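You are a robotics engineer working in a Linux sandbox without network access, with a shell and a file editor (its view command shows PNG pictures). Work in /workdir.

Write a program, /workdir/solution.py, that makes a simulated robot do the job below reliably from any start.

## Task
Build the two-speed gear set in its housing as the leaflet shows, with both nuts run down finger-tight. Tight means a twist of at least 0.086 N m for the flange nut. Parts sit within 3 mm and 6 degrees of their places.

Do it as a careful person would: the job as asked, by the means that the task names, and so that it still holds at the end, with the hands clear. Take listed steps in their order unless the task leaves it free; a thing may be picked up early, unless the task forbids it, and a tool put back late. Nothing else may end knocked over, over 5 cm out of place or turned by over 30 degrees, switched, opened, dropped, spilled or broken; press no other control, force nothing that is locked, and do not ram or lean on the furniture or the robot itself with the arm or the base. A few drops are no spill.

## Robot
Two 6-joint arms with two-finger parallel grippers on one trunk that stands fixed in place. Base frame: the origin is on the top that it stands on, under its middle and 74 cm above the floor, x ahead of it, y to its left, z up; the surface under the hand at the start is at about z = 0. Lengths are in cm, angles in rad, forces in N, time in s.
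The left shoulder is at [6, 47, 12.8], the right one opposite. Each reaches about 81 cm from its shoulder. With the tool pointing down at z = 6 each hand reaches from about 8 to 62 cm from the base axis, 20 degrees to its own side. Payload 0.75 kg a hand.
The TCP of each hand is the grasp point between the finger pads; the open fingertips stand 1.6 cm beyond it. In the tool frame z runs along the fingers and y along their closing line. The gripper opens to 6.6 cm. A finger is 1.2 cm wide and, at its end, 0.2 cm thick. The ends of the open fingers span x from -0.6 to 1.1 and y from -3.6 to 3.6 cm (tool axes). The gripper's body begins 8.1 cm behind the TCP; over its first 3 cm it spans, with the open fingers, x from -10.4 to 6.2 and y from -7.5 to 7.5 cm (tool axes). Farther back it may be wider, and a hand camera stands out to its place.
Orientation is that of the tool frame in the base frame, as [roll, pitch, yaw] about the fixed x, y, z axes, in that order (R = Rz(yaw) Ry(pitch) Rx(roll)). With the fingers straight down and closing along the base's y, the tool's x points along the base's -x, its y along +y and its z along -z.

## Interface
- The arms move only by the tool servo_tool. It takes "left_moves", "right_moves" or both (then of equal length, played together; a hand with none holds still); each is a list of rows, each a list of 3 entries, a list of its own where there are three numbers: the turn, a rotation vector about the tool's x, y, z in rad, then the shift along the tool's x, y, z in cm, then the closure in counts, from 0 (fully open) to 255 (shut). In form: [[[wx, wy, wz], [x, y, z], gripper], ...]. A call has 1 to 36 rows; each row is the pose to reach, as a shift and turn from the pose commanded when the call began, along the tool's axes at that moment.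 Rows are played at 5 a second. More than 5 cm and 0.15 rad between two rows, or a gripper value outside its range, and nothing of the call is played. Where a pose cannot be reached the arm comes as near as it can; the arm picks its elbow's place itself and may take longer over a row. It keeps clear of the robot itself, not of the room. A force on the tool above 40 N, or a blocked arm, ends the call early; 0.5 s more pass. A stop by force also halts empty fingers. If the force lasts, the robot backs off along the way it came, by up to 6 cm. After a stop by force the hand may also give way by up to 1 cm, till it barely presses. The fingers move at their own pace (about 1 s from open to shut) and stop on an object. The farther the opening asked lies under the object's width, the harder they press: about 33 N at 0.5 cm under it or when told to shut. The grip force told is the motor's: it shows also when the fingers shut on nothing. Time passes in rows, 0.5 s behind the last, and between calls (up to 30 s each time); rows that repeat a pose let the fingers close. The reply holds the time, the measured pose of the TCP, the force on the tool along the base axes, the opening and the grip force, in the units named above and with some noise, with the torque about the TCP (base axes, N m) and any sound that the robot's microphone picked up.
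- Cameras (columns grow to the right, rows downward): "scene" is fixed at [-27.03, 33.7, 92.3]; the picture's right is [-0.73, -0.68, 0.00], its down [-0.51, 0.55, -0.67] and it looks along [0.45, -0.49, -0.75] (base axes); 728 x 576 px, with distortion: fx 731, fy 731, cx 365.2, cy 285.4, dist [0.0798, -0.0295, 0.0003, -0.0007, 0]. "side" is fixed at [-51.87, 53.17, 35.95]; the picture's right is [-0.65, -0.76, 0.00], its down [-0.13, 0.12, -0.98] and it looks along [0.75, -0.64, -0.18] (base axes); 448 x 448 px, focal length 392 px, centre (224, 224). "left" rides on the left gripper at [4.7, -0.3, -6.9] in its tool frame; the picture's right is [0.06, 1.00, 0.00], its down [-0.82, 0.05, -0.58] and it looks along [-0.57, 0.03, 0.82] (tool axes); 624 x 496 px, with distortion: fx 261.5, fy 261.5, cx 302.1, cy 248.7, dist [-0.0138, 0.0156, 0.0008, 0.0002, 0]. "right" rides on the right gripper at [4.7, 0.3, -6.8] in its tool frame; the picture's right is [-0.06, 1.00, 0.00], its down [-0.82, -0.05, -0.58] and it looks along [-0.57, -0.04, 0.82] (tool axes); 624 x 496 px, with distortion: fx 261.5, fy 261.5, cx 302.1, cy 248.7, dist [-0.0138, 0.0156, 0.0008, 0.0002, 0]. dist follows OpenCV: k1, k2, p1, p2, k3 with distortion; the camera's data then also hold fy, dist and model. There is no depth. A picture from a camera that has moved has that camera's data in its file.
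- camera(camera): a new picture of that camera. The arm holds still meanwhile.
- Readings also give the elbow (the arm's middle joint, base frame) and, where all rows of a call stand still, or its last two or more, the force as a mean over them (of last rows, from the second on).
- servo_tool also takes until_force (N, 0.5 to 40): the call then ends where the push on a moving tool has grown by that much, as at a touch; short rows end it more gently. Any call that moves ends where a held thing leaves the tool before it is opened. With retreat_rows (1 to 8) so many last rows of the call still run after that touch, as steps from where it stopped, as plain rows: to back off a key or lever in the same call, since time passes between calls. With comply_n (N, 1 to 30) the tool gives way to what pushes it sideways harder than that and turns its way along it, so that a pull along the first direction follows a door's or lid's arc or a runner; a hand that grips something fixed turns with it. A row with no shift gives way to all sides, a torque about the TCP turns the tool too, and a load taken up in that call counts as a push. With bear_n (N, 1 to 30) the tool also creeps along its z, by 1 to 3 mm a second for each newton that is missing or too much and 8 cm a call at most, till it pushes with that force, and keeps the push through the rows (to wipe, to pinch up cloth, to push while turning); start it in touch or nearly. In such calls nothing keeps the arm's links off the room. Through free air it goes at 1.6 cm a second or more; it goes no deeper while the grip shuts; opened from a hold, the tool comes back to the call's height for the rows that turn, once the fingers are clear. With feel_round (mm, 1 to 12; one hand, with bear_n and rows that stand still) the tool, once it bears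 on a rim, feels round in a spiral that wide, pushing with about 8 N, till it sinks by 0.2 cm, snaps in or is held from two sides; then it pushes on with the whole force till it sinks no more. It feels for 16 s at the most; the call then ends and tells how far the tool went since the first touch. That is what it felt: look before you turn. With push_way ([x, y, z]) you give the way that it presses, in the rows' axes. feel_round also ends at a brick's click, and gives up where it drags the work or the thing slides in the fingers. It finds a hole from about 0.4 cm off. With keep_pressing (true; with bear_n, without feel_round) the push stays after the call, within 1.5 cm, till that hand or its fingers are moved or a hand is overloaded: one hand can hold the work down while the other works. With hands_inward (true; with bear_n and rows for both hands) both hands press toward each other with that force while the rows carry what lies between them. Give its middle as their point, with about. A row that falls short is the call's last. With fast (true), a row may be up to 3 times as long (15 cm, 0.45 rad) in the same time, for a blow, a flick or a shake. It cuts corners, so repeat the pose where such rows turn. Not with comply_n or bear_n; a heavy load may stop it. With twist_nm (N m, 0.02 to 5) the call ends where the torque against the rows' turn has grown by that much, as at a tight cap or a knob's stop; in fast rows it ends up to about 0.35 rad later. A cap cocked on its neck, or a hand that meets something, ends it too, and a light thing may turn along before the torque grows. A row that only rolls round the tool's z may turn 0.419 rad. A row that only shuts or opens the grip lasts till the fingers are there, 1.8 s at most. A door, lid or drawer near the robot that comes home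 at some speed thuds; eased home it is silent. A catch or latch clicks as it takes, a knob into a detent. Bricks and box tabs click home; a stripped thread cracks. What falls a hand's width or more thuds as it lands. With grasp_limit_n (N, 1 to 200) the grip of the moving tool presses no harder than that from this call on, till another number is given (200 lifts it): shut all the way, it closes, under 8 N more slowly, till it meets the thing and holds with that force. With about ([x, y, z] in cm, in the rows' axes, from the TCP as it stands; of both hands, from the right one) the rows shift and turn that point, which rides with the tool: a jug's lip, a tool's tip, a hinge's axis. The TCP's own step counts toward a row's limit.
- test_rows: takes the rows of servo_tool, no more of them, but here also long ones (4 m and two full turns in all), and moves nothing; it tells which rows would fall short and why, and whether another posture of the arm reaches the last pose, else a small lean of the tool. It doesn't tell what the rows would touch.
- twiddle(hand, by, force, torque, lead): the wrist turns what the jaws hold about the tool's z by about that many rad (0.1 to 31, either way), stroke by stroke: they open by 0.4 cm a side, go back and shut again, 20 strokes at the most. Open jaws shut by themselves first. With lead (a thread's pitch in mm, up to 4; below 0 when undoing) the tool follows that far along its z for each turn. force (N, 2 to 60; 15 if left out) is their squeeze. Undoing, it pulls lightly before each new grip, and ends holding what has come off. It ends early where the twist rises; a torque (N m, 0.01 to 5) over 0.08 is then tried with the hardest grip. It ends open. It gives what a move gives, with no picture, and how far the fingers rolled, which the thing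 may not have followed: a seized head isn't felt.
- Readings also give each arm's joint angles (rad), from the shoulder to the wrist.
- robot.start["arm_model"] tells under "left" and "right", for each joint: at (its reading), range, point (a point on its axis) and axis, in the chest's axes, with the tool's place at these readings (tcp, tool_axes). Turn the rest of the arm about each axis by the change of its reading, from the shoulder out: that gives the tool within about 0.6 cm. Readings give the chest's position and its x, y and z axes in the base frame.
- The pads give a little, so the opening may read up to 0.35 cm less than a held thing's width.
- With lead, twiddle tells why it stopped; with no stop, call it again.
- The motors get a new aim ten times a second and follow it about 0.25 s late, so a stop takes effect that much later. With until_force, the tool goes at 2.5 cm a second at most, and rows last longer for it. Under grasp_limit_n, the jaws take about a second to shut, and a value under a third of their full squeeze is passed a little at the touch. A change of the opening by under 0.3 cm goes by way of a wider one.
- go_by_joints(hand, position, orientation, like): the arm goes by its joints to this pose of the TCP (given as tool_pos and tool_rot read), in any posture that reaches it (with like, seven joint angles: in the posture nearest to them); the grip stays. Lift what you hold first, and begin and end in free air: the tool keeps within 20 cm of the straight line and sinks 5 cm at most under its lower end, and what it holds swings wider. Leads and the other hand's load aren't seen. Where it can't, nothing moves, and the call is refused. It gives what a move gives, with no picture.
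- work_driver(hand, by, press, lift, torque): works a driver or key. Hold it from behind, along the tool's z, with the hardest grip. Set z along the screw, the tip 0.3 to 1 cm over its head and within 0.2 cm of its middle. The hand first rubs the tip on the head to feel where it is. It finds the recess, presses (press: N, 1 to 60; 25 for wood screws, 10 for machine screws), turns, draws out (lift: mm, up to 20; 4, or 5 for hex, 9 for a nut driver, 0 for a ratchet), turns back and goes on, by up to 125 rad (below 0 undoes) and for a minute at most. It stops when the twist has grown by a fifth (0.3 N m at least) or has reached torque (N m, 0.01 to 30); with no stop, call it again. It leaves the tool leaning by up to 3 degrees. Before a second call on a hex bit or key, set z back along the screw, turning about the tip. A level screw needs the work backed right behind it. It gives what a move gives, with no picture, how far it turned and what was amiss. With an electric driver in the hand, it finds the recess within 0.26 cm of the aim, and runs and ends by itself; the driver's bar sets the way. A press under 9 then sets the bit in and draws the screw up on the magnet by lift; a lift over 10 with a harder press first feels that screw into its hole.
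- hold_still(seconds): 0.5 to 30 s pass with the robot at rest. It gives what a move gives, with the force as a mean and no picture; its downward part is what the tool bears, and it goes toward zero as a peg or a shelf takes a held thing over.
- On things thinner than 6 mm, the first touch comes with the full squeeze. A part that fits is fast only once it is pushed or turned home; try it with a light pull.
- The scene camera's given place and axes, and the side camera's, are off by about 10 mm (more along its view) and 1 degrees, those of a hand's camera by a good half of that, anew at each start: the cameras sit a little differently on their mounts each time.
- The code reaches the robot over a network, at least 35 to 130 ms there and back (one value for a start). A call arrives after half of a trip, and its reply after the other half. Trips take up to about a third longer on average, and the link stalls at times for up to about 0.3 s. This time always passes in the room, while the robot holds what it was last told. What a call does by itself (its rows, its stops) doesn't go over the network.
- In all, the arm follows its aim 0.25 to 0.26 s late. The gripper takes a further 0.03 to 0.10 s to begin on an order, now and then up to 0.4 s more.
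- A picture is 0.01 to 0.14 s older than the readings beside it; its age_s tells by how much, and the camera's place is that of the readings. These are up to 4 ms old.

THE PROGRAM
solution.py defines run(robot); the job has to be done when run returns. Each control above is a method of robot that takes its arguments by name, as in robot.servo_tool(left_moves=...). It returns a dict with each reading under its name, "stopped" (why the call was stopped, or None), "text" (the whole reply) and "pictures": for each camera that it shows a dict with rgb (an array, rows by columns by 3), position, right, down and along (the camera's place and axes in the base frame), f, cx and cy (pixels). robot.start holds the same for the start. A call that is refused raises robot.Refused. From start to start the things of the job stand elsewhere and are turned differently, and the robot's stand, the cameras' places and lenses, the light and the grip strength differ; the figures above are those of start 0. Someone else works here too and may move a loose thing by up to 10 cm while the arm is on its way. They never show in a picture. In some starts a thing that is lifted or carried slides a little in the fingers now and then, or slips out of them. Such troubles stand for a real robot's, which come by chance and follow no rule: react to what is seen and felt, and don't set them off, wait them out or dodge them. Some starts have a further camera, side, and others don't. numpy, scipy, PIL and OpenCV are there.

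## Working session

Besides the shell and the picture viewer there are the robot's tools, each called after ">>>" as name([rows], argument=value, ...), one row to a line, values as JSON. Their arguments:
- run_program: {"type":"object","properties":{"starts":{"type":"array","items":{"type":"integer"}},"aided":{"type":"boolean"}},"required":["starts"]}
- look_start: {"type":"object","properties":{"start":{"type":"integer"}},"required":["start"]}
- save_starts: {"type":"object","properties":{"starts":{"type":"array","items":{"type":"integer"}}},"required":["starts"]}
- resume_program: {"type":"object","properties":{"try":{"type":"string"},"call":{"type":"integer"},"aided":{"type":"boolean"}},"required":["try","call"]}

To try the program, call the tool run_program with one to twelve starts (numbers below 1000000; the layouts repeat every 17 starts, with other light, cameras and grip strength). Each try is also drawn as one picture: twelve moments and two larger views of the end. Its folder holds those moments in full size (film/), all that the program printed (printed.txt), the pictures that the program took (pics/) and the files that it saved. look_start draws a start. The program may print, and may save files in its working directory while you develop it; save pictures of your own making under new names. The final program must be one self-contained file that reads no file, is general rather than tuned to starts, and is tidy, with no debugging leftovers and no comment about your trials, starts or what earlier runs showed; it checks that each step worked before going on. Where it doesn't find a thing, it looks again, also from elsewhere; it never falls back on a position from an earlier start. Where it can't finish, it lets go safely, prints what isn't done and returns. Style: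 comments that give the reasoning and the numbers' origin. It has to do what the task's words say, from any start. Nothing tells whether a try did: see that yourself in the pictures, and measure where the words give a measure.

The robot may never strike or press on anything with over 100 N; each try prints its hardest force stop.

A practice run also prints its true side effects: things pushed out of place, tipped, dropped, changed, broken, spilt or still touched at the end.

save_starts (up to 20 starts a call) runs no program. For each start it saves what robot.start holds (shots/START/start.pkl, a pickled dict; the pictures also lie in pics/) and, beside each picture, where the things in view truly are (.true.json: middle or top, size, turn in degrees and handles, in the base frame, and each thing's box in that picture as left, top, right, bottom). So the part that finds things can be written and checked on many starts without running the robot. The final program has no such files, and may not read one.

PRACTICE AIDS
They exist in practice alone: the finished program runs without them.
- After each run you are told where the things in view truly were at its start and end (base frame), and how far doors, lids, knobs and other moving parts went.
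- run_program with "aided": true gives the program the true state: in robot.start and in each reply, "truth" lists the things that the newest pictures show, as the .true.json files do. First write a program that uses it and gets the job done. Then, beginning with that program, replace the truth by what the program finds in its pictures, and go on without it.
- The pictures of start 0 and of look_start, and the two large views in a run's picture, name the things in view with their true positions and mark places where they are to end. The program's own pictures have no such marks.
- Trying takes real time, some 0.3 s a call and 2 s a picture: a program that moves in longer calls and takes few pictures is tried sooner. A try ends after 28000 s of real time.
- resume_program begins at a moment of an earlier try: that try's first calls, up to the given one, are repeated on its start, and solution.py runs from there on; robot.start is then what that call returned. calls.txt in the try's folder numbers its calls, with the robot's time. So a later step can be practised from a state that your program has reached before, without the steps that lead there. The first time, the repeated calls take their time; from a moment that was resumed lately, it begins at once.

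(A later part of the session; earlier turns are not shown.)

```bash
cd /workdir; W=220 ./lg 037_start117 | sed -n '/STATE 16/,$p' | head -120
```

```text
[444 760s] STATE 16
[444 760s] RELAY 104.571 0.758 0.842 left [14.0 0.0] 0.0 0.0
[444 760s] fly left [50.0 21.4 6.5] room 1.765 z 14.76 2
[446 768s] examine [(0.85, 117, ([ 0.16, 0.08, 0.01, -0. , 0.01, 0.03]))]
[448 770s] examine [(0.88, 118, ([-0.04, -0.04, -0.04, -0. , 0. , -0.02]))]
[448 770s] grasp off [-0.4 1.8 1.6 0.8 2.3 21.7]
[449 771s] grasp off [0.4 1.3 -0.6 -3.6 1.4 5.5]
[450 772s] gripped 1.84 [-0.1 -0.7 0.6 -0.5 0.5 -5.5]
[451 774s] bring 2.117 [-0.9 1.6 -2.2 2.1 2.0 0.0] 1.84
[451 774s] fly left [14.0 0.0 3.5] room 1.476 z 14.025 2
[452 778s] >> servo_tool ['heard: thud', 'stopped in row 18 (left hand): the held thing left the tool; the commanded pose is now the measured one']
[452 778s] TROUBLE the left arm was stopped on its way ['flange nut [29.2, 5.9] z[2.4, 3.4] tilt0 yaw6.0']
[453 780s] fly left [22.8 10.0 15.0] room 4.239 z 14.492 2
[455 782s] strays [(0.53, ([26.05, 6. , 2.82]), 1.26), (0.52, ([25.81, 6.21, 3.56]), 1.26)] ['flange nut [29.2, 5.9] z[2.4, 3.4] tilt0 yaw6.0']
[455 782s] fly left [26.1 6.3 12.3] room 1.716 z 16.263 2
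[457 800s] checked 0.071 0.051 [25.1 5.2 2.7] [0.9 0.1 -0.3] ERR [-36.7 -6.5 -3.4] tilt0 yaw13
[457 800s] fly left [23.5 5.3 15.4] room 1.539 z 12.239 2
[459 807s] strays [(0.41, ([29.55, 5.65, 3.39]), 0.1), (0.11, ([31.04, -1.24, 9.52]), 0.0)] ['flange nut [29.2, 5.9] z[2.4, 3.4] tilt0 yaw6.0']
[459 807s] fly left [29.5 6.8 13.1] room 1.818 z 15.528 2
[462 821s] checked 0.0 0.0 [29.6 5.7 3.4] [0.1 0.0 1.0] ERR [4.0 -2.4 9.9] tilt0 yaw-2
[462 821s] fly left [25.7 9.3 15.2] room 1.67 z 13.076 2
[464 825s] strays [(0.64, ([31.77, 7.78, 10.02]), 2.99), (0.59, ([31.5 , 8.17, 10.98]), 2.87)] ['flange nut [29.2, 5.9] z[2.4, 3.4] tilt0 yaw6.0']
[464 825s] fly left [31.3 8.0 18.8] room 3.318 z 15.216 2
[467 843s] checked 0.3 0.231 [31.4 7.8 11.0] [-0.2 -0.2 -1.0] ERR [21.5 18.4 75.9] tilt0 yaw13
[467 843s] fly left [21.4 7.3 15.2] room 4.525 z 18.761 2
[469 849s] strays [(0.49, ([25.63, 5.48, 3.17]), 1.11), (0.45, ([26.7 , 0.94, 1.04]), 1.1)] ['flange nut [29.2, 5.9] z[2.4, 3.4] tilt0 yaw6.0']
[469 849s] fly left [26.1 6.7 12.6] room 1.713 z 15.217 2
[471 876s] checked 0.23 0.172 [29.0 5.5 3.4] [0.9 0.4 -0.2] ERR [2.8 -1.5 4.5] tilt0 yaw16
[471 876s] fly left [27.0 14.1 23.0] room 1.976 z 12.701 2
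[473 884s] strays [(0.24, ([26.17, 11.94, 1. ]), 0.0), (0.24, ([26.05, 11.76, 2. ]), 3.14)] ['flange nut [29.2, 5.9] z[2.4, 3.4] tilt0 yaw6.0']
[473 884s] fly left [38.0 28.2 23.0] room 5.0 z 22.859 2
[475 896s] strays [(0.37, ([37.46, 12.15, 1. ]), 0.0), (0.32, ([37.49, 12.78, 1.8 ]), 0.0)] ['flange nut [29.2, 5.9] z[2.4, 3.4] tilt0 yaw6.0']
[475 896s] fly left [36.9 12.3 10.8] room 1.447 z 22.928 2
[478 914s] checked 0.218 0.098 [37.6 11.8 1.1] [-0.9 0.3 -0.2] ERR [79.0 60.7 -19.6] tilt0 yaw-14
[478 914s] fly left [27.0 28.2 23.0] room 1.491 z 10.892 2
[480 923s] strays [] ['flange nut [29.2, 5.9] z[2.4, 3.4] tilt0 yaw6.0']
[480 923s] fly left [38.0 14.1 23.0] room 5.0 z 23.053 2
[482 931s] strays [(0.33, ([37.38, 12.01, 2. ]), 3.14), (0.32, ([37.57, 11.72, 2. ]), 3.14)] ['flange nut [29.2, 5.9] z[2.4, 3.4] tilt0 yaw6.0']
[482 931s] fly left [36.9 12.2 10.8] room 2.146 z 23.036 2
[484 945s] checked 0.271 0.127 [37.3 11.9 1.0] [-0.0 0.0 -1.0] ERR [81.3 59.7 -24.0] tilt0 yaw-9
[484 945s] fly left [28.0 43.2 18.0] room 1.597 z 10.874 2
[485 954s] fly right [27.0 -28.2 23.0] room 5.0 z 17.801 2
[487 957s] strays [(0.25, ([ 36.85, -12.42, 2. ]), 3.14), (0.21, ([ 36.77, -13.03, 2.8 ]), 3.14)] ['flange nut [29.2, 5.9] z[2.4, 3.4] tilt0 yaw6.0']
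[487 957s] fly right [37.0 -12.8 10.4] room 1.45 z 22.874 2
[489 967s] checked 0.203 0.316 [37.8 -11.2 1.8] [0.0 -1.0 -0.0] ERR [85.7 -175.6 -11.3] tilt0 yaw23
[489 967s] fly right [16.0 -14.1 23.0] room 1.438 z 11.692 2
[491 976s] strays [] ['flange nut [29.2, 5.9] z[2.4, 3.4] tilt0 yaw6.0']
[491 976s] fly right [27.0 -14.1 23.0] room 5.0 z 22.943 2
[493 984s] strays [(0.28, ([ 26.28, -12.1 , 2.8 ]), 3.14), (0.24, ([ 26.28, -12.13, 2.8 ]), 3.14)] ['flange nut [29.2, 5.9] z[2.4, 3.4] tilt0 yaw6.0']
[493 984s] fly right [25.1 -12.7 11.2] room 2.441 z 23.019 2
[496 999s] checked 0.242 0.163 [25.9 -11.7 1.8] [-0.5 -0.2 -0.8] ERR [-35.5 -177.0 -15.5] tilt0 yaw-18
[496 999s] fly right [38.0 -14.1 23.0] room 2.029 z 11.096 2
[498 1008s] strays [(0.34, ([ 37.59, -11.51, 2. ]), 3.14), (0.32, ([ 37.62, -11.44, 2.43]), 2.9)] ['flange nut [29.2, 5.9] z[2.4, 3.4] tilt0 yaw6.0']
[498 1008s] fly right [37.7 -11.9 10.4] room 1.637 z 23.049 2
[501 1026s] checked 0.179 0.179 [37.5 -11.6 2.4] [-0.2 0.1 -1.0] ERR [82.0 -174.6 -9.6] tilt0 yaw-29
[501 1026s] RELAY 124.156 4.668 79.987 left [30.0 32.0] 1.78 2.5
[501 1026s] fly right [28.0 -43.2 18.0] room 1.765 z 10.464 2
[503 1051s] fly left [30.0 7.7 16.0] room 0.218 z 19.7 3
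[506 1059s] examine [(0.75, 107, ([ 0.34, -0.15, 0.67, -0.27, -0.05, 0.47]))]
[506 1059s] TROUBLE no hand can bring the flange nut to its place ['flange nut [29.2, 5.9] z[2.4, 3.4] tilt0 yaw6.0']
[506 1059s] TROUBLE no hand can bring the flange nut to its place ['flange nut [29.2, 5.9] z[2.4, 3.4] tilt0 yaw6.0']
[506 1059s] TROUBLE no hand can bring the flange nut to its place ['flange nut [29.2, 5.9] z[2.4, 3.4] tilt0 yaw6.0']
[506 1059s] TROUBLE no hand can bring the flange nut to its place ['flange nut [29.2, 5.9] z[2.4, 3.4] tilt0 yaw6.0']
[506 1059s] TROUBLE no hand can bring the flange nut to its place ['flange nut [29.2, 5.9] z[2.4, 3.4] tilt0 yaw6.0']
[506 1059s] TROUBLE no hand can bring the flange nut to its place ['flange nut [29.2, 5.9] z[2.4, 3.4] tilt0 yaw6.0']
[506 1059s] GIVEUP no hand can bring the flange nut to its place
[506 1059s] fly left [28.0 43.2 18.0] room 1.243 z 19.539 3
[508 1095s] fly right [28.0 -43.2 18.0] room 5.0 z 17.986 2
```

```bash
cd /workdir; cat src/g_job.py
```

```text
# ---------------------------------------------------------------------------
# The job
# ---------------------------------------------------------------------------

# at: the axis in the housing; top: the height at which the part's foot first meets something;
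# seat: the height at which its foot ends.
Step = namedtuple("Step", "shape at top seat")
STEPS = [
    Step(BEARING, INPUT, DECK, 1.9),
    Step(BEARING, OUTPUT, DECK, 1.9),
    Step(INPUT_SHAFT, INPUT, 2.9, 2.0),
    Step(OUTPUT_SHAFT, OUTPUT, 2.9, 2.0),
    Step(SMALL_DRIVE, INPUT, SHAFT_TOP, 3.5),
    Step(LARGE_DRIVEN, OUTPUT, SHAFT_TOP, 3.5),
    Step(SLEEVE, INPUT, SHAFT_TOP, 4.9),
    Step(COLLAR, OUTPUT, SHAFT_TOP, 4.9),
    Step(FORK, RAIL_AT, BOSS_TOP, BOSS_TOP),
    Step(RAIL, RAIL_AT, BOSS_TOP + FORK.height, 3.4),
    Step(LARGE_DRIVE, INPUT, SHAFT_TOP, 6.9),
    Step(SMALL_DRIVEN, OUTPUT, SHAFT_TOP, 6.9),
    Step(PLATE, (0, 0), STUD_TOP, PILLAR_TOP),
    Step(BEARING, INPUT, SHAFT_TOP, 9.0),
    Step(BEARING, OUTPUT, SHAFT_TOP, 9.0),
    Step(NUT, STUDS[0], STUD_TOP, PLATE_TOP),
    Step(NUT, STUDS[1], STUD_TOP, PLATE_TOP),
]
# A stroke on a nut is five of its six flats, as much as the wrist has; the lead is in cm a turn.
STROKE, LEAD = 5 * PI / 3, 0.15

# grasp: the tool in the part's frame; opening: of the fingers as they come down;
# goal: the part's pose at the end.
Move = namedtuple("Move", "cost arm thing grasp opening goal")


def foot_height(shape, pose):
    """The highest point of a part's foot; a degree of tilt is put down to the measuring."""
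    foot = shape.corners[shape.corners[:, 2] < 0.15] * [1, 1, 0]
    return max((carry(pose, foot)[:, 2] - 0.02 * norm(foot, axis=1)).max(), pose[2, 3])


def grasps(shape, pitch):
    """The tool in the part's frame, for each heading."""
    # Slanted fingers grip higher by as much as a corner of their tips dips.
    height = shape.grip_height + min(max(0.64 * pitch, -0.36 * pitch), 0.2)
    # On a lying part the tips reach past its axis, as far as the table lets them, or it pops out.
    past = np.clip(shape.width / 2 - 0.1 - 0.63 * abs(np.cos(pitch)), 0, 0.5)
    past *= np.sign(pitch) * (abs(pitch) > 0.7)
    return (about(Z, shape.headings) @ hand_pose((past, 0, height), 0.0, pitch)
            @ shift(-TIP_X * (shape is not NUT), 0, -TIP_Z))


class Job(Bench):
    def __init__(self, robot):
        super().__init__(robot)
        self.troubles = dict.fromkeys(STEPS, 0)
        self.shunned = []

    def strain(self, arm, tools, thing, opening):
        """How ill each tool pose suits the arm; 100 or more where it cannot be."""
        hand = hand_points(opening)
        points, joints = carry(tools, hand), arm.joints_for(tools)
        margin = np.minimum(arm.margin(tools), arm.margin(shift(z=1.5) @ tools))
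        slant = np.arccos(np.clip(-tools[:, 2, 2], -1, 1))
        within = (margin >= 0) & ((points[..., 2] + 0.1 * hand[:, 2]).min(1) > 0)
        cost = (100 * ~within + 3 * np.maximum(0.3 - margin, 0) + 0.04 * joints[:, 5] ** 2
                + slant + 2 * slant ** 2)
        # Close to the trunk, an arm that reaches over to the other side brushes the camera post.
        cost += 4 * ((tools[:, 0, 3] < 12) & (tools[:, 1, 3] * SHOULDERS[arm.side][1] < 0))
        for pose in self.shunned:
            cost += (norm(tools[:, :2, 3] - pose[:2, 3], axis=1) < 3) & (tools[:, :3, 0] @ pose[:3, 0] > 0.9)
        if within.any():
            points = points[within]
            room = self.room(points, thing, points[..., 2].min() + 0.3)
            in_bins = np.minimum(points[..., 0] - self.bins, 8.5 - points[..., 2])[:, hand[:, 2] < -6]
            cost[within] += 100 * (room < 0.05) + 0.4 / np.maximum(room, 0.05) + 2 * in_bins.max(1, initial=0)
        return cost

    def best_move(self, thing, goal, top, any_yaw=False):
        """The arm and the grasp that best suit both the part's place and its goal."""
        shape, moves = thing.shape, []
        count = len(shape.headings)
        turns = np.arange(count) - np.arange(count)[:, None]
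        barred = (turns * shape.fold % count != 0) & (not any_yaw)
        pitches = [0, 0.15, -0.15, 0.3, -0.3, 0.45, -0.45, 0.6]
        if max(tilt_of(thing.pose), tilt_of(goal)) > 0.6:
            pitches += [0.78, 0.92, 1.05, PI / 2, -PI / 2, 2.5]
        if shape is NUT and top == STUD_TOP:  # the wrist turns it: from straight above, by its flats
            pitches, barred[1::2] = [0], True
        for pitch, arm in itertools.product(pitches, self.arms):
            if tilt_of(goal) < 0.1 and any(move.cost < abs(pitch) + 2 * pitch ** 2 + 0.2 for move in moves):
                break
            grips = grasps(shape, pitch)
            for gap, handicap in (1.6, 0), (0.7, 2):
                opening = min(shape.width + gap, FULL_OPEN)
                pick = handicap + self.strain(arm, thing.pose @ grips, thing, opening)
                if pick.min() < 100:
                    break
            place = self.strain(arm, goal @ grips, thing, shape.width + 0.5)
            place += 100 * (arm.margin(shift(z=top + 0.5 - goal[2, 3]) @ goal @ grips) < 0)
            cost = pick[:, None] + place + 1000 * barred
            i, j = np.unravel_index(cost.argmin(), cost.shape)
            moves.append(Move(cost[i, j], arm, thing, grips[i], opening,
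                              goal @ about(Z, turns[i, j] * 2 * PI / count)))
        return min(moves, key=lambda move: move.cost)

    def sort_rack(self):
        """Tell which of the rack's three holes holds which shaft, and which the rail."""
        rack = next(thing for thing in self.loose if thing.shape is RACK)
        arm = self.arms[int(rack.pose[1, 3] < 0)]
        heading = wrap(yaw_of(rack.pose), PI)
        point = carry(rack.pose, 4 * UP)
        arm.opening = FULL_OPEN
        self.travel(arm, arm.leaned(hand_pose(point, heading, 0.45) @ shift(-2, 0, -13), point))
        view = arm.look(self.things)
        rack.pose = view.hunt(RACK, rack.pose, doubt(0.5, 0.2, 0.01, 0.03), 3, 16).pose
        holes = [rack.pose @ shift(y=y) for y in (-5, 0, 5)]
        holes.sort(key=lambda hole: np.median(view.tints(carry(hole, np.outer(np.linspace(3, 7, 20), UP)))[:, 0]))
        holes[1:] = sorted(holes[1:], key=lambda hole: view.fit(
            RAIL, hole @ shift(z=0.4), doubt(0.03, 0.03, 0.01, 0.01)).share - view.fit(
            OUTPUT_SHAFT, hole @ shift(z=0.9), doubt(0.03, 0.03, 0.01, 0.01)).share)
        for shape, hole, foot in zip(RODS, holes, (0.9, 0.9, 0.4)):
            self.loose.append(Thing(shape, hole @ shift(z=foot), rack))

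    def examine(self, arm, thing, reach):
        """Measure a loose part from close by, and tell whether it is still there."""
        view, shape, fits = arm.look(self.things), thing.shape, []
        if thing.rack:
            rack = thing.rack
            fit = view.hunt(RACK, rack.pose, doubt(0.2, 0.2, 0.01, 0.01), 8, 10)
            if fit.share > 0.6:
                for other in [other for other in self.loose if other.rack] + [rack]:
                    other.pose = fit.pose @ inv(rack.pose) @ other.pose
            fits = [view.hunt(shape, thing.pose, doubt(0.1, 0.03, 0.01, 0.3, 0.5), 10, 6)]
        elif reach and shape in ON_TABLE:
            view.things.remove(thing)
            plan = Plan(view, thing.pose[:3, 3], reach + shape.radius, shape.face, 0.125)
            fits = [fit for fit in self.candidates(arm, view, shape, plan)
                    if self.room(fit.pose[None, :3, 3], thing) > 0.5]
            thing.stray &= not fits
        if not fits and thing.stray:
            view.single_out(shape, arm.table_tint)
            fits = [fit_stray(view, shape, thing.pose, 16)]
        elif not fits:  # close to it, or from a slanted hand, a finger may hide half of the part
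            fit = view.hunt(shape, thing.pose, doubt(0.35, 0.08, 0.005, 0.04), 3, 20 if reach else 12)
            fits = [fit] * bool(credit(fit) > 0.55 or not reach)
        dbg("  examine", [(round(float(fit.share), 2), fit.count, between(thing.pose, fit.pose)) for fit in fits])
        if not fits:
            return False
        fit = min(fits, key=lambda fit: apart(fit.pose, thing.pose))
        if fit.share < 0.45 and not (thing.stray and contrast(view, shape, fit.pose) > 0.3):
            return False
        # Of the poses that look alike, keep the one nearest to the old, for the grasp's sake.
        change = yaw_of(inv(thing.pose) @ fit.pose)
        thing.pose = fit.pose @ about(Z, (wrap(change, 2 * PI / shape.fold) if shape.fold else 0) - change)
        return True

    def approach(self, move, tries):
        """Bring the open hand over the part, and tell whether it still lies as the move needs it."""
        arm, thing, planned = move.arm, move.thing, move.thing.pose
        arm.opening = FULL_OPEN
        above = shift(z=4 + 0.5 * thing.shape.radius) @ planned @ move.grasp @ shift(-1)
        self.travel(arm, arm.leaned(above, planned[:3, 3]))
        if not self.examine(arm, thing, 6):
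            dbg("GONE")
            self.loose.remove(thing)
            self.lost_at = planned[:2, 3]
            return False
        change = between(planned, thing.pose)
        return norm(change[:3]) < 1.2 and norm(change[3:]) < 0.15 + 0.05 * tries

    def pick(self, move, task):
        arm, thing, shape = move.arm, move.thing, move.thing.shape
        arm.opening = move.opening
        tool = thing.pose @ move.grasp
        if not arm.move(shift(z=shape.height - shape.grip_height + 0.8) @ tool, tool, pace=2.5, rest=1):
            raise Trouble(f"the hand was stopped on its way down to the {shape.name}")
        if not self.examine(arm, thing, 0):
            raise Trouble(f"the {shape.name} is not between the fingers")
        arm.settle(thing.pose @ move.grasp)
        arm.grip(0)
        arm.hold = inv(arm.tool) @ thing.pose
        dbg("  gripped", arm.width, between(inv(move.grasp), arm.hold) * [10, 10, 10, 1e3, 1e3, 1e3])
        arm.hold[1, 3] -= carry(arm.hold, shape.grip_height * UP)[1]
        self.loose.remove(thing)
        arm.held, arm.grasp = thing, move.grasp
        arm.check_hold()
        if not self.threaded(arm, task):
            self.draw_out(arm, task, 2.2)

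    def watch(self, arm, learn=False):
        """Measure the hand against the housing, and the held part against the hand."""
        view = self.sight(arm, learn)
        # The camera looks along the rail, and close to a bore it takes that rim for the rail's foot.
        if learn or arm.held.shape is not RAIL:
            self.measure_hold(arm, view)
        return foot_height(arm.held.shape, arm.tool @ arm.hold)

    def measure_hold(self, arm, view):
        shape = arm.held.shape
        # Between the pads a part can slide two ways, and swing about the closing line.
        slides = restate(shift(-TIP_X, 0, 0.4 - TIP_Z) @ arm.hold) * [1, 0, 1, 0, 0.6, 0]
        fits = []
        for size, tries, reach in (0.08, 6, 8), (0.4, 40, 24):
            spread = size ** 2 * slides @ slides.T + doubt(0.04, 0.02, 0.01, 0.5 * size, shape.grip_height)
            fits.append(view.hunt(shape, arm.tool @ arm.hold, spread, tries, reach))
            dbg("  held", fits[-1].share, fits[-1].count, between(arm.tool @ arm.hold, fits[-1].pose) * [10, 10, 10, 1e3, 1e3, 1e3], arm.width, truth_off(fits[-1].pose, shape))
            if fits[0].share > 0.72 and tilt_of(inv(arm.tool @ arm.hold) @ fits[0].pose) < 0.03:
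                break
        # A wide slip is believed only if it fits better by more than chance gives so many edges.
        near, wide = fits[0], fits[-1]
        fit = wide if (wide.share - near.share) * min(near.count, wide.count) ** 0.5 > 0.8 else near
        if credit(fit) > 0.35 and fit.count >= 40:
            arm.hold = inv(arm.tool) @ fit.pose
        if tilt_of(arm.grasp @ arm.hold) > 0.4:
            arm.grasp = inv(arm.hold)
            raise Trouble(f"the {shape.name} has swung in the fingers")

    def felt(self, arm, played):
        """After a move with a part in the fingers: the height that its foot has reached."""
        arm.check_hold()
        if not played:
            raise Trouble(f"the {arm.side} arm was stopped with the {arm.held.shape.name}")
        return (arm.tool @ arm.hold)[2, 3]

    def bring(self, arm, *poses, **how):
        """Move the held part through poses."""
        played = arm.move(*[pose @ inv(arm.hold) for pose in poses], **how)
        dbg("  bring", poses[-1][2, 3], between(poses[-1], arm.tool @ arm.hold) * [10, 10, 10, 1e3, 1e3, 1e3], arm.width)
        return self.felt(arm, played)

    def wiggle(self, arm, pose, twist):
        """Press the held part toward pose, lightly at first, while it circles and turns."""
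        part = np.linspace(0, 1, 24)
        ways = 0.28 * np.sin(PI * part ** 0.7) * np.exp(6j * PI * part)
        played = arm.follow([pose @ shift(way.real, way.imag, 0.35 * (1 - t)) @ about(Z, twist * np.sin(2 * PI * t))
                             @ inv(arm.hold) for t, way in zip(part, ways)], touching=True)
        dbg("  wiggle", pose[2, 3], between(pose, arm.tool @ arm.hold) * [10, 10, 10, 1e3, 1e3, 1e3], arm.width)
        return self.felt(arm, played)

    def goal(self, task):
        """A part's pose in the gear set, turned to suit the hexagon or the teeth that it meets."""
        goal = self.housing.pose @ shift(*task.at, task.seat)
        if task.shape in GEARS:
            keyed = [thing for thing in self.built if thing.shape.fold == 6][-1]
            yaw, teeth = yaw_of(inv(goal) @ keyed.pose), len(task.shape.headings)
            if task.at == OUTPUT:
                yaw = (PI - (SMALL[0] + LARGE[0] - teeth) * yaw) / teeth
            return goal @ about(Z, yaw)
        if task.shape is FORK:
            return goal @ about(Z, np.arctan2(*np.subtract(RAIL_AT, OUTPUT)[::-1]))
        if task.shape is RAIL:
            goal[:2, 3] = (goal[:2, 3] + self.built[-1].pose[:2, 3]) / 2
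        return goal

    def release(self, arm, goal):
        """Let go of the part on its seat, and rise."""
        thing, shape = arm.held, arm.held.shape
        pose = goal @ about(Z, yaw_of(inv(goal) @ arm.tool @ arm.hold))
        arm.grip(shape.width + 0.8, push=0.4)
        arm.held, thing.pose, thing.rack = None, pose, None
        self.built.append(thing)
        above = shift(z=shape.height - shape.grip_height + 1.5) @ arm.tool
        if shape is BEARING:
            # It can wedge as it drops the last millimetres, so the fingertips push it home.
            # Aiming 0.7 cm too deep makes about 8 N.
            arm.move(above, pace=1.5)
            arm.grip(2.2)
            push = carry(pose, (shape.face - 0.7) * UP) - carry(above, [TIP_X, 0, TIP_Z])
            arm.move(shift(*push + 1.2 * UP) @ above, shift(*push) @ above, pace=0.7, touching=True, rest=1)
            dbg("  pressed", between(shift(*push) @ above, arm.tool) * [10, 10, 10, 1e3, 1e3, 1e3])
            arm.move(shift(z=-0.7) @ above, pace=1.5)
            arm.opening = shape.width + 0.8
< truncated lines 273-286 >
...t.count, between(seat, fit.pose) * [10, 10, 10, 1e3, 1e3, 1e3], truth_off(fit.pose, shape))
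            # A hole has the same edges as the rod that should fill it, so the colour must agree too.
            if credit(fit) > 0.42 and colour_of(view, shape, fit.pose, arm.table_tint) == shape.colour:
                break
        else:
            self.lost_at = self.built.pop().pose[:2, 3]
            raise Trouble(f"the {shape.name} is not to be seen on its seat")
        dbg("  TRUTH", truth_near(seat, 3, shape.name))
        # A bearing can wedge just short of its seat, and its clear edges allow a closer check.
        allowed = min(0.13 + 0.03 * self.troubles[task], 0.22) if shape is BEARING else 0.5
        if foot_height(shape, fit.pose) > task.seat + allowed or apart(fit.pose, seat) > 0.4:
            thing.pose, thing.stray = fit.pose, True
            self.loose.append(self.built.pop())
            raise Trouble(f"the {shape.name} is not on its seat")
        thing.pose = fit.pose if shape is FORK else seat @ about(Z, yaw_of(inv(seat) @ fit.pose))

    def hover(self, arm, pose):
        """Carry the held part to just over a pose, and measure it there."""
        above = shift(z=1.5) @ pose
        self.travel(arm, arm.leaned(above @ inv(arm.hold), above[:3, 3]))
        arm.check_hold()
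        self.watch(arm, learn=True)
        self.bring(arm, shift(z=0.8) @ pose, shift(z=0.3) @ pose, pace=1.0, rest=1)
        self.watch(arm)

    def insert(self, arm, goal, task):
        """Lower the held part to its seat in short steps, working it past whatever holds it up."""
        pitch = 2 * PI / task.shape.fold if task.shape in GEARS else 0
        self.hover(arm, level(goal, task.top))
        pose, height, deepest, misses = goal, task.top + 0.3, task.seat - 0.3, 0
        for _ in range(40):
            home = task.seat + 0.36 + 0.06 * min(misses, 3)
            aim = max(height - 0.85, deepest)
            height = stuck = self.bring(arm, level(pose, aim), pace=0.4, touching=True)
            if task.seat + 0.15 < height < aim + 0.27:
                continue
            if stuck < home and (stuck := self.watch(arm)) < home:
                return goal
            self.wiggle(arm, level(pose, max(height - 0.5, deepest)), 0.02 + pitch / 8)
            height = self.watch(arm)
            if height < home:
                return goal
            if height > stuck - 0.2:
                misses += 1
                if misses > 10:
                    break
                if pitch and height < task.top - 0.8:
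                    turns = goal @ about(Z, pitch * np.array([0.382, -0.618]))
                    goal = turns[self.strain(arm, turns @ inv(arm.hold), None, arm.width).argmin()]
                aside = 0.07 * np.sqrt(misses - 1) * np.exp(2.4j * misses)
                height += 0.3
                lifted, pose = level(pose, height), shift(aside.real, aside.imag) @ goal
                self.bring(arm, lifted, level(pose, height), pace=1.0, touching=True)
        raise Trouble(f"the {task.shape.name} does not go in")

    def hook(self, arm, goal, task):
        """Lay the fork's blade on the rail's boss, and slide its prongs into the groove."""
        for lift in (-0.1, 0.05, -0.25, 0.2):
            self.hover(arm, goal @ shift(2.2))
            self.bring(arm, goal @ shift(2.2, 0, lift), goal @ shift(-0.1, 0, lift), pace=0.3, touching=True)
            self.watch(arm)
            if apart(arm.tool @ arm.hold, goal) < 0.25:
                return goal
            self.bring(arm, goal @ shift(2.2, 0, lift), pace=0.5, touching=True)
        raise Trouble("the shift fork does not go into the groove")

    def regrip(self, arm, pose):
        """Open, wind the wrist back, find the nut on its stud and shut on its flats again."""
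        thing, arm.held = arm.held, None
        arm.grip(NUT.width + 1)
        arm.roll(-PI / 3 * round((arm.joints[5] + STROKE / 2) / (PI / 3) - 0.25), 0.4)
        fit = self.sight(arm).hunt(NUT, pose, doubt(0.05, 0.2, 0.02, 0.2), 6, 6)
        dbg("  nut", fit.share, fit.pose[2, 3], between(pose, fit.pose) * [10, 10, 10, 1e3, 1e3, 1e3])
        arm.held, arm.hold = thing, inv(grasps(NUT, 0)[0])
        if credit(fit) > 0.45:
            pose = level(pose, fit.pose[2, 3]) @ about(Z, yaw_of(inv(pose) @ fit.pose))
        flats = pose @ about(Z, np.arange(6) * PI / 3)
        wrist = arm.joints_for(flats @ inv(arm.hold))[:, 5]
        pose = flats[np.where(wrist > LOWEST[5], wrist, np.inf).argmin()]
        arm.settle(pose @ inv(arm.hold))
        arm.grip(0)
        return pose

    def screw(self, arm, goal, task):
        """Run the held nut down, stroke by stroke, till the wrist feels it tight on the plate."""
        if self.threaded(arm, task):
            pose = arm.tool @ arm.hold
            pose = self.regrip(arm, level(goal, pose[2, 3]) @ about(Z, yaw_of(inv(goal) @ pose)))
        else:
            pose = level(goal, task.top)
            pose = pose @ about(Z, arm.joints_for(pose @ inv(arm.hold))[5] + STROKE / 2)
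            self.hover(arm, pose)
            self.bring(arm, shift(z=-0.35) @ pose, pace=0.4, touching=True)
        idle = []
        for _ in range(16):
            start, low = arm.joints[5], pose[2, 3] < task.seat + 0.25
            if arm.roll(STROKE / 2 - start, 0.15 if low else 0.35, twist_nm=0.13):
                idle.append(arm.twist)
            elif arm.holds():
                arm.roll(0.12, 0.03)
            twist, turned = arm.twist - np.median(idle or 0), arm.joints[5] - start
            dbg("  stroke", turned, "twist", arm.twist, twist, arm.width, truth_near(goal, 3, "nut"))
            if twist > 0.13 and low and arm.holds():
                return goal
            pose = self.regrip(arm, pose @ shift(z=-LEAD * turned / (2 * PI)) @ about(Z, -turned))
            if not arm.holds():
                pose = self.regrip(arm, pose)
                arm.check_hold()
        raise Trouble("the flange nut does not come tight")

    def put_down(self, arm, pose):
        """Set the held part on the table, or back into the rack."""
        thing, shape = arm.held, arm.held.shape
        if thing.rack:
            self.insert(arm, pose, Step(shape, None, RACK.height, pose[2, 3]))
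        else:
            self.travel(arm, shift(z=1.5) @ pose @ inv(arm.hold))
            self.bring(arm, shift(z=-0.4) @ pose, pace=0.5, touching=True)
        thing.pose, arm.held = level(arm.tool @ arm.hold, pose[2, 3]), None
        thing.stray = tilt_of(pose) > 0.1
        self.loose.append(thing)
        arm.grip(min(shape.width + 1.6, FULL_OPEN))
        arm.move(shift(z=shape.height - shape.grip_height + 1) @ arm.tool, pace=1.5)

    def threaded(self, arm, task):
        """Whether the fingers are on a nut that has begun to go down its stud."""
        pose = arm.tool @ arm.hold
        return task.shape is NUT and apart(pose, self.goal(task)) < 0.5 and pose[2, 3] < task.top - 0.2

    def draw_out(self, arm, task, rise=0.0):
        """Lift the held part slowly by rise, and at least off whatever it has been put on or in."""
        pose = arm.tool @ arm.hold
        if apart(pose, self.goal(task)) < 1:
            rise = max(rise, task.top + 0.8 - pose[2, 3])
        if rise:
            self.bring(arm, shift(z=rise) @ pose, pace=0.7, touching=True)

    def free_spots(self, thing, rests):
        """Poses in which a part can be set on the table those ways, with room for the fingers."""
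        spots = np.array([shift(x, y) @ about(Z, yaw) @ rest
                          for x in range(14, 43, 4) for y in range(-32, 33, 4)
                          for rest in rests for yaw in range(6)])
        corners = carry(spots, thing.shape.corners[::5])
        spots = spots[(self.room(corners, thing) > 2.3) & (corners[..., 0].max(1) < 44)]
        return np.random.default_rng(0).permutation(spots)[:60]

    def best_relay(self, thing, goal, top):
        """The best move to a spot on the table, and the cost of going on from there to the goal."""
        shape, place, relays = thing.shape, thing.pose, [(np.inf, None, np.inf)]
        rests = shape.rests[:1] + [rest for rest in shape.rests[1:]
                                   if 0 < tilt_of(rest) < tilt_of(place) + 0.6]
        if shape is NUT and tilt_of(place) > 1.6:
            # So near the table a hand turns by 1.6 rad at most; the nut falls on its foot from there.
            rests[0] = resting(shape, about(Y, 0.25))
        for spot in self.free_spots(thing, rests):
            first = self.best_move(thing, spot, spot[2, 3] + 1)
            if first.cost < 100:
                thing.pose = first.goal
                # Where one relay is not enough, it is a gain to get the part more upright,
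                # or to where a slanted hand can take it next.
                slanted = first.goal @ grasps(shape, 0.59 * tilt_of(spot))
                hardship = self.strain(first.arm, slanted, thing, first.opening).min(initial=9)
                onward = min(self.best_move(thing, goal, top, True).cost,
                             60 + 10 * tilt_of(spot) + hardship)
                thing.pose = place
                relays.append((0.5 * first.cost + onward + 0.01 * apart(place, spot), first, onward))
                if sum(onward < 2 for _, _, onward in relays) > 5:
                    break
        return min(relays, key=lambda relay: relay[0])[1:]

    def best_way(self, thing, task):
        """The best move to the seat; a lying part that is alike at both ends may go either end up."""
        shape, ways = thing.shape, []
        poses = [thing.pose]
        if shape in GEARS + (BEARING, SLEEVE, COLLAR, RAIL) and tilt_of(thing.pose) > 1.2:
            poses.append(thing.pose @ shift(z=shape.height) @ about(X, PI))
        for pose in poses:
            thing.pose = pose
            ways.append((self.best_move(thing, self.goal(task), task.top, shape in (INPUT_SHAFT, NUT)), pose))
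        move, thing.pose = min(ways, key=lambda way: way[0].cost)
        return move

    def fetch(self, task):
        """Pick up a part for the step; one that has fallen goes first, for it may be in the way."""
        for tries in range(8):
            self.search([task.shape])
            things = [thing for thing in self.loose if thing.shape is task.shape]
            things = [thing for thing in things if thing.stray] or things
            move = min((self.best_way(thing, task) for thing in things), key=lambda move: move.cost)
            if move.cost > 3:
                relay, onward = self.best_relay(move.thing, self.goal(task), task.top)
                if onward < move.cost - 2:
                    dbg("RELAY", move.cost, relay.cost, onward, relay.arm.side, relay.goal[:2, 3], tilt_of(relay.goal), tilt_of(relay.grasp @ DOWN))
                    if self.approach(relay, tries):
                        self.pick(relay, task)
                        relay.thing.rack = None
                        self.put_down(relay.arm, relay.goal)
                    continue
            if move.cost >= 100:
                break
            dbg("STEP", task.shape.name, move.arm.side, move.cost, "pitch", tilt_of(move.grasp @ DOWN), "place", np.degrees(yaw_of(move.goal @ move.grasp @ DOWN)))
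            if self.approach(move, tries):
                self.pick(move, task)
                return move
        raise Trouble(f"no hand can bring the {task.shape.name} to its place")

    def spot_for_held(self, arm):
        """Its hole in the rack or a proper rest; failing those, it is set down as it hangs."""
        thing, shape = arm.held, arm.held.shape
        proper = (thing.pose @ about(Z, shape.headings) if thing.rack
                  else self.free_spots(thing, shape.rests[:2]))
        for spots in proper, self.free_spots(thing, [resting(shape, DOWN @ arm.hold)]):
            strain = self.strain(arm, spots @ inv(arm.hold), None, arm.width + 1.6)
            if strain.min() < 100:
                break
            thing.rack = None
        return spots[strain.argmin()]

    def empty_hands(self, task):
        """After trouble: put down what is still held, or note where it was lost."""
        for arm in [arm for arm in self.arms if arm.held]:
            thing, pose = arm.held, arm.tool @ arm.hold
            if arm.holds() and not self.threaded(arm, task):
                self.draw_out(arm, task)
                self.put_down(arm, self.spot_for_held(arm))
                continue
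            arm.held = None
            arm.grip(min(thing.shape.width + 1.6, FULL_OPEN))
            # A loss is told late, so the part lies some way back toward where it came from.
            back = thing.pose[:2, 3] - pose[:2, 3]
            self.lost_at = pose[:2, 3] + unit(back) * min(norm(back), 8)
            if thing.rack and norm(back) < 20:
                self.loose.append(thing)

    def do(self, task):
        """One step of the leaflet, begun with empty hands."""
        self.empty_hands(task)
        if task.shape is RAIL and self.troubles[task]:  # a failed try may have pushed the fork
            self.inspect(self.working)
        move = self.fetch(task)
        fit_in = {FORK: self.hook, NUT: self.screw}.get(task.shape, self.insert)
        self.release(move.arm, fit_in(move.arm, move.goal, task))
        self.inspect(move.arm)

    def build(self):
        """Go through the leaflet; a step that goes wrong is begun again, six times at most."""
        while len(self.built) < len(STEPS):
            task = STEPS[len(self.built)]
            save(self, len(self.built)) if not self.troubles[task] else 0
            try:
                self.do(task)
                self.shunned = []
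            except (Trouble, self.robot.Refused) as trouble:
                dbg("TROUBLE", trouble, truth_near(np.eye(4), 200, task.shape.name))
                self.troubles[task] += 1
                self.shunned.append(self.working.tool)
                if self.troubles[task] > 6:
                    raise
        save(self, 17)

    def stand_back(self, task):
        """Let go of everything and take both hands well away from the work."""
        for _ in range(3):
            try:
                self.empty_hands(task)
                for arm in sorted(self.arms, key=lambda arm: arm is not self.working):
                    self.fly(arm, self.parking(arm))
                return
            except (Trouble, self.robot.Refused) as trouble:
                print("While standing back:", trouble)
                self.working.grip(FULL_OPEN)


def run(robot):
    job = Job(robot)
    try:
        job.calibrate()
        job.search(ON_TABLE)
        job.sort_rack()
        job.build()
    except (Trouble, robot.Refused) as trouble:
        dbg("GIVEUP", trouble)
        names = [task.shape.name for task in STEPS[len(job.built):]]
        print(f"Stopped: {trouble}. Not fitted: {', '.join(names)}.")
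    job.stand_back(STEPS[min(len(job.built), len(STEPS) - 1)])
```

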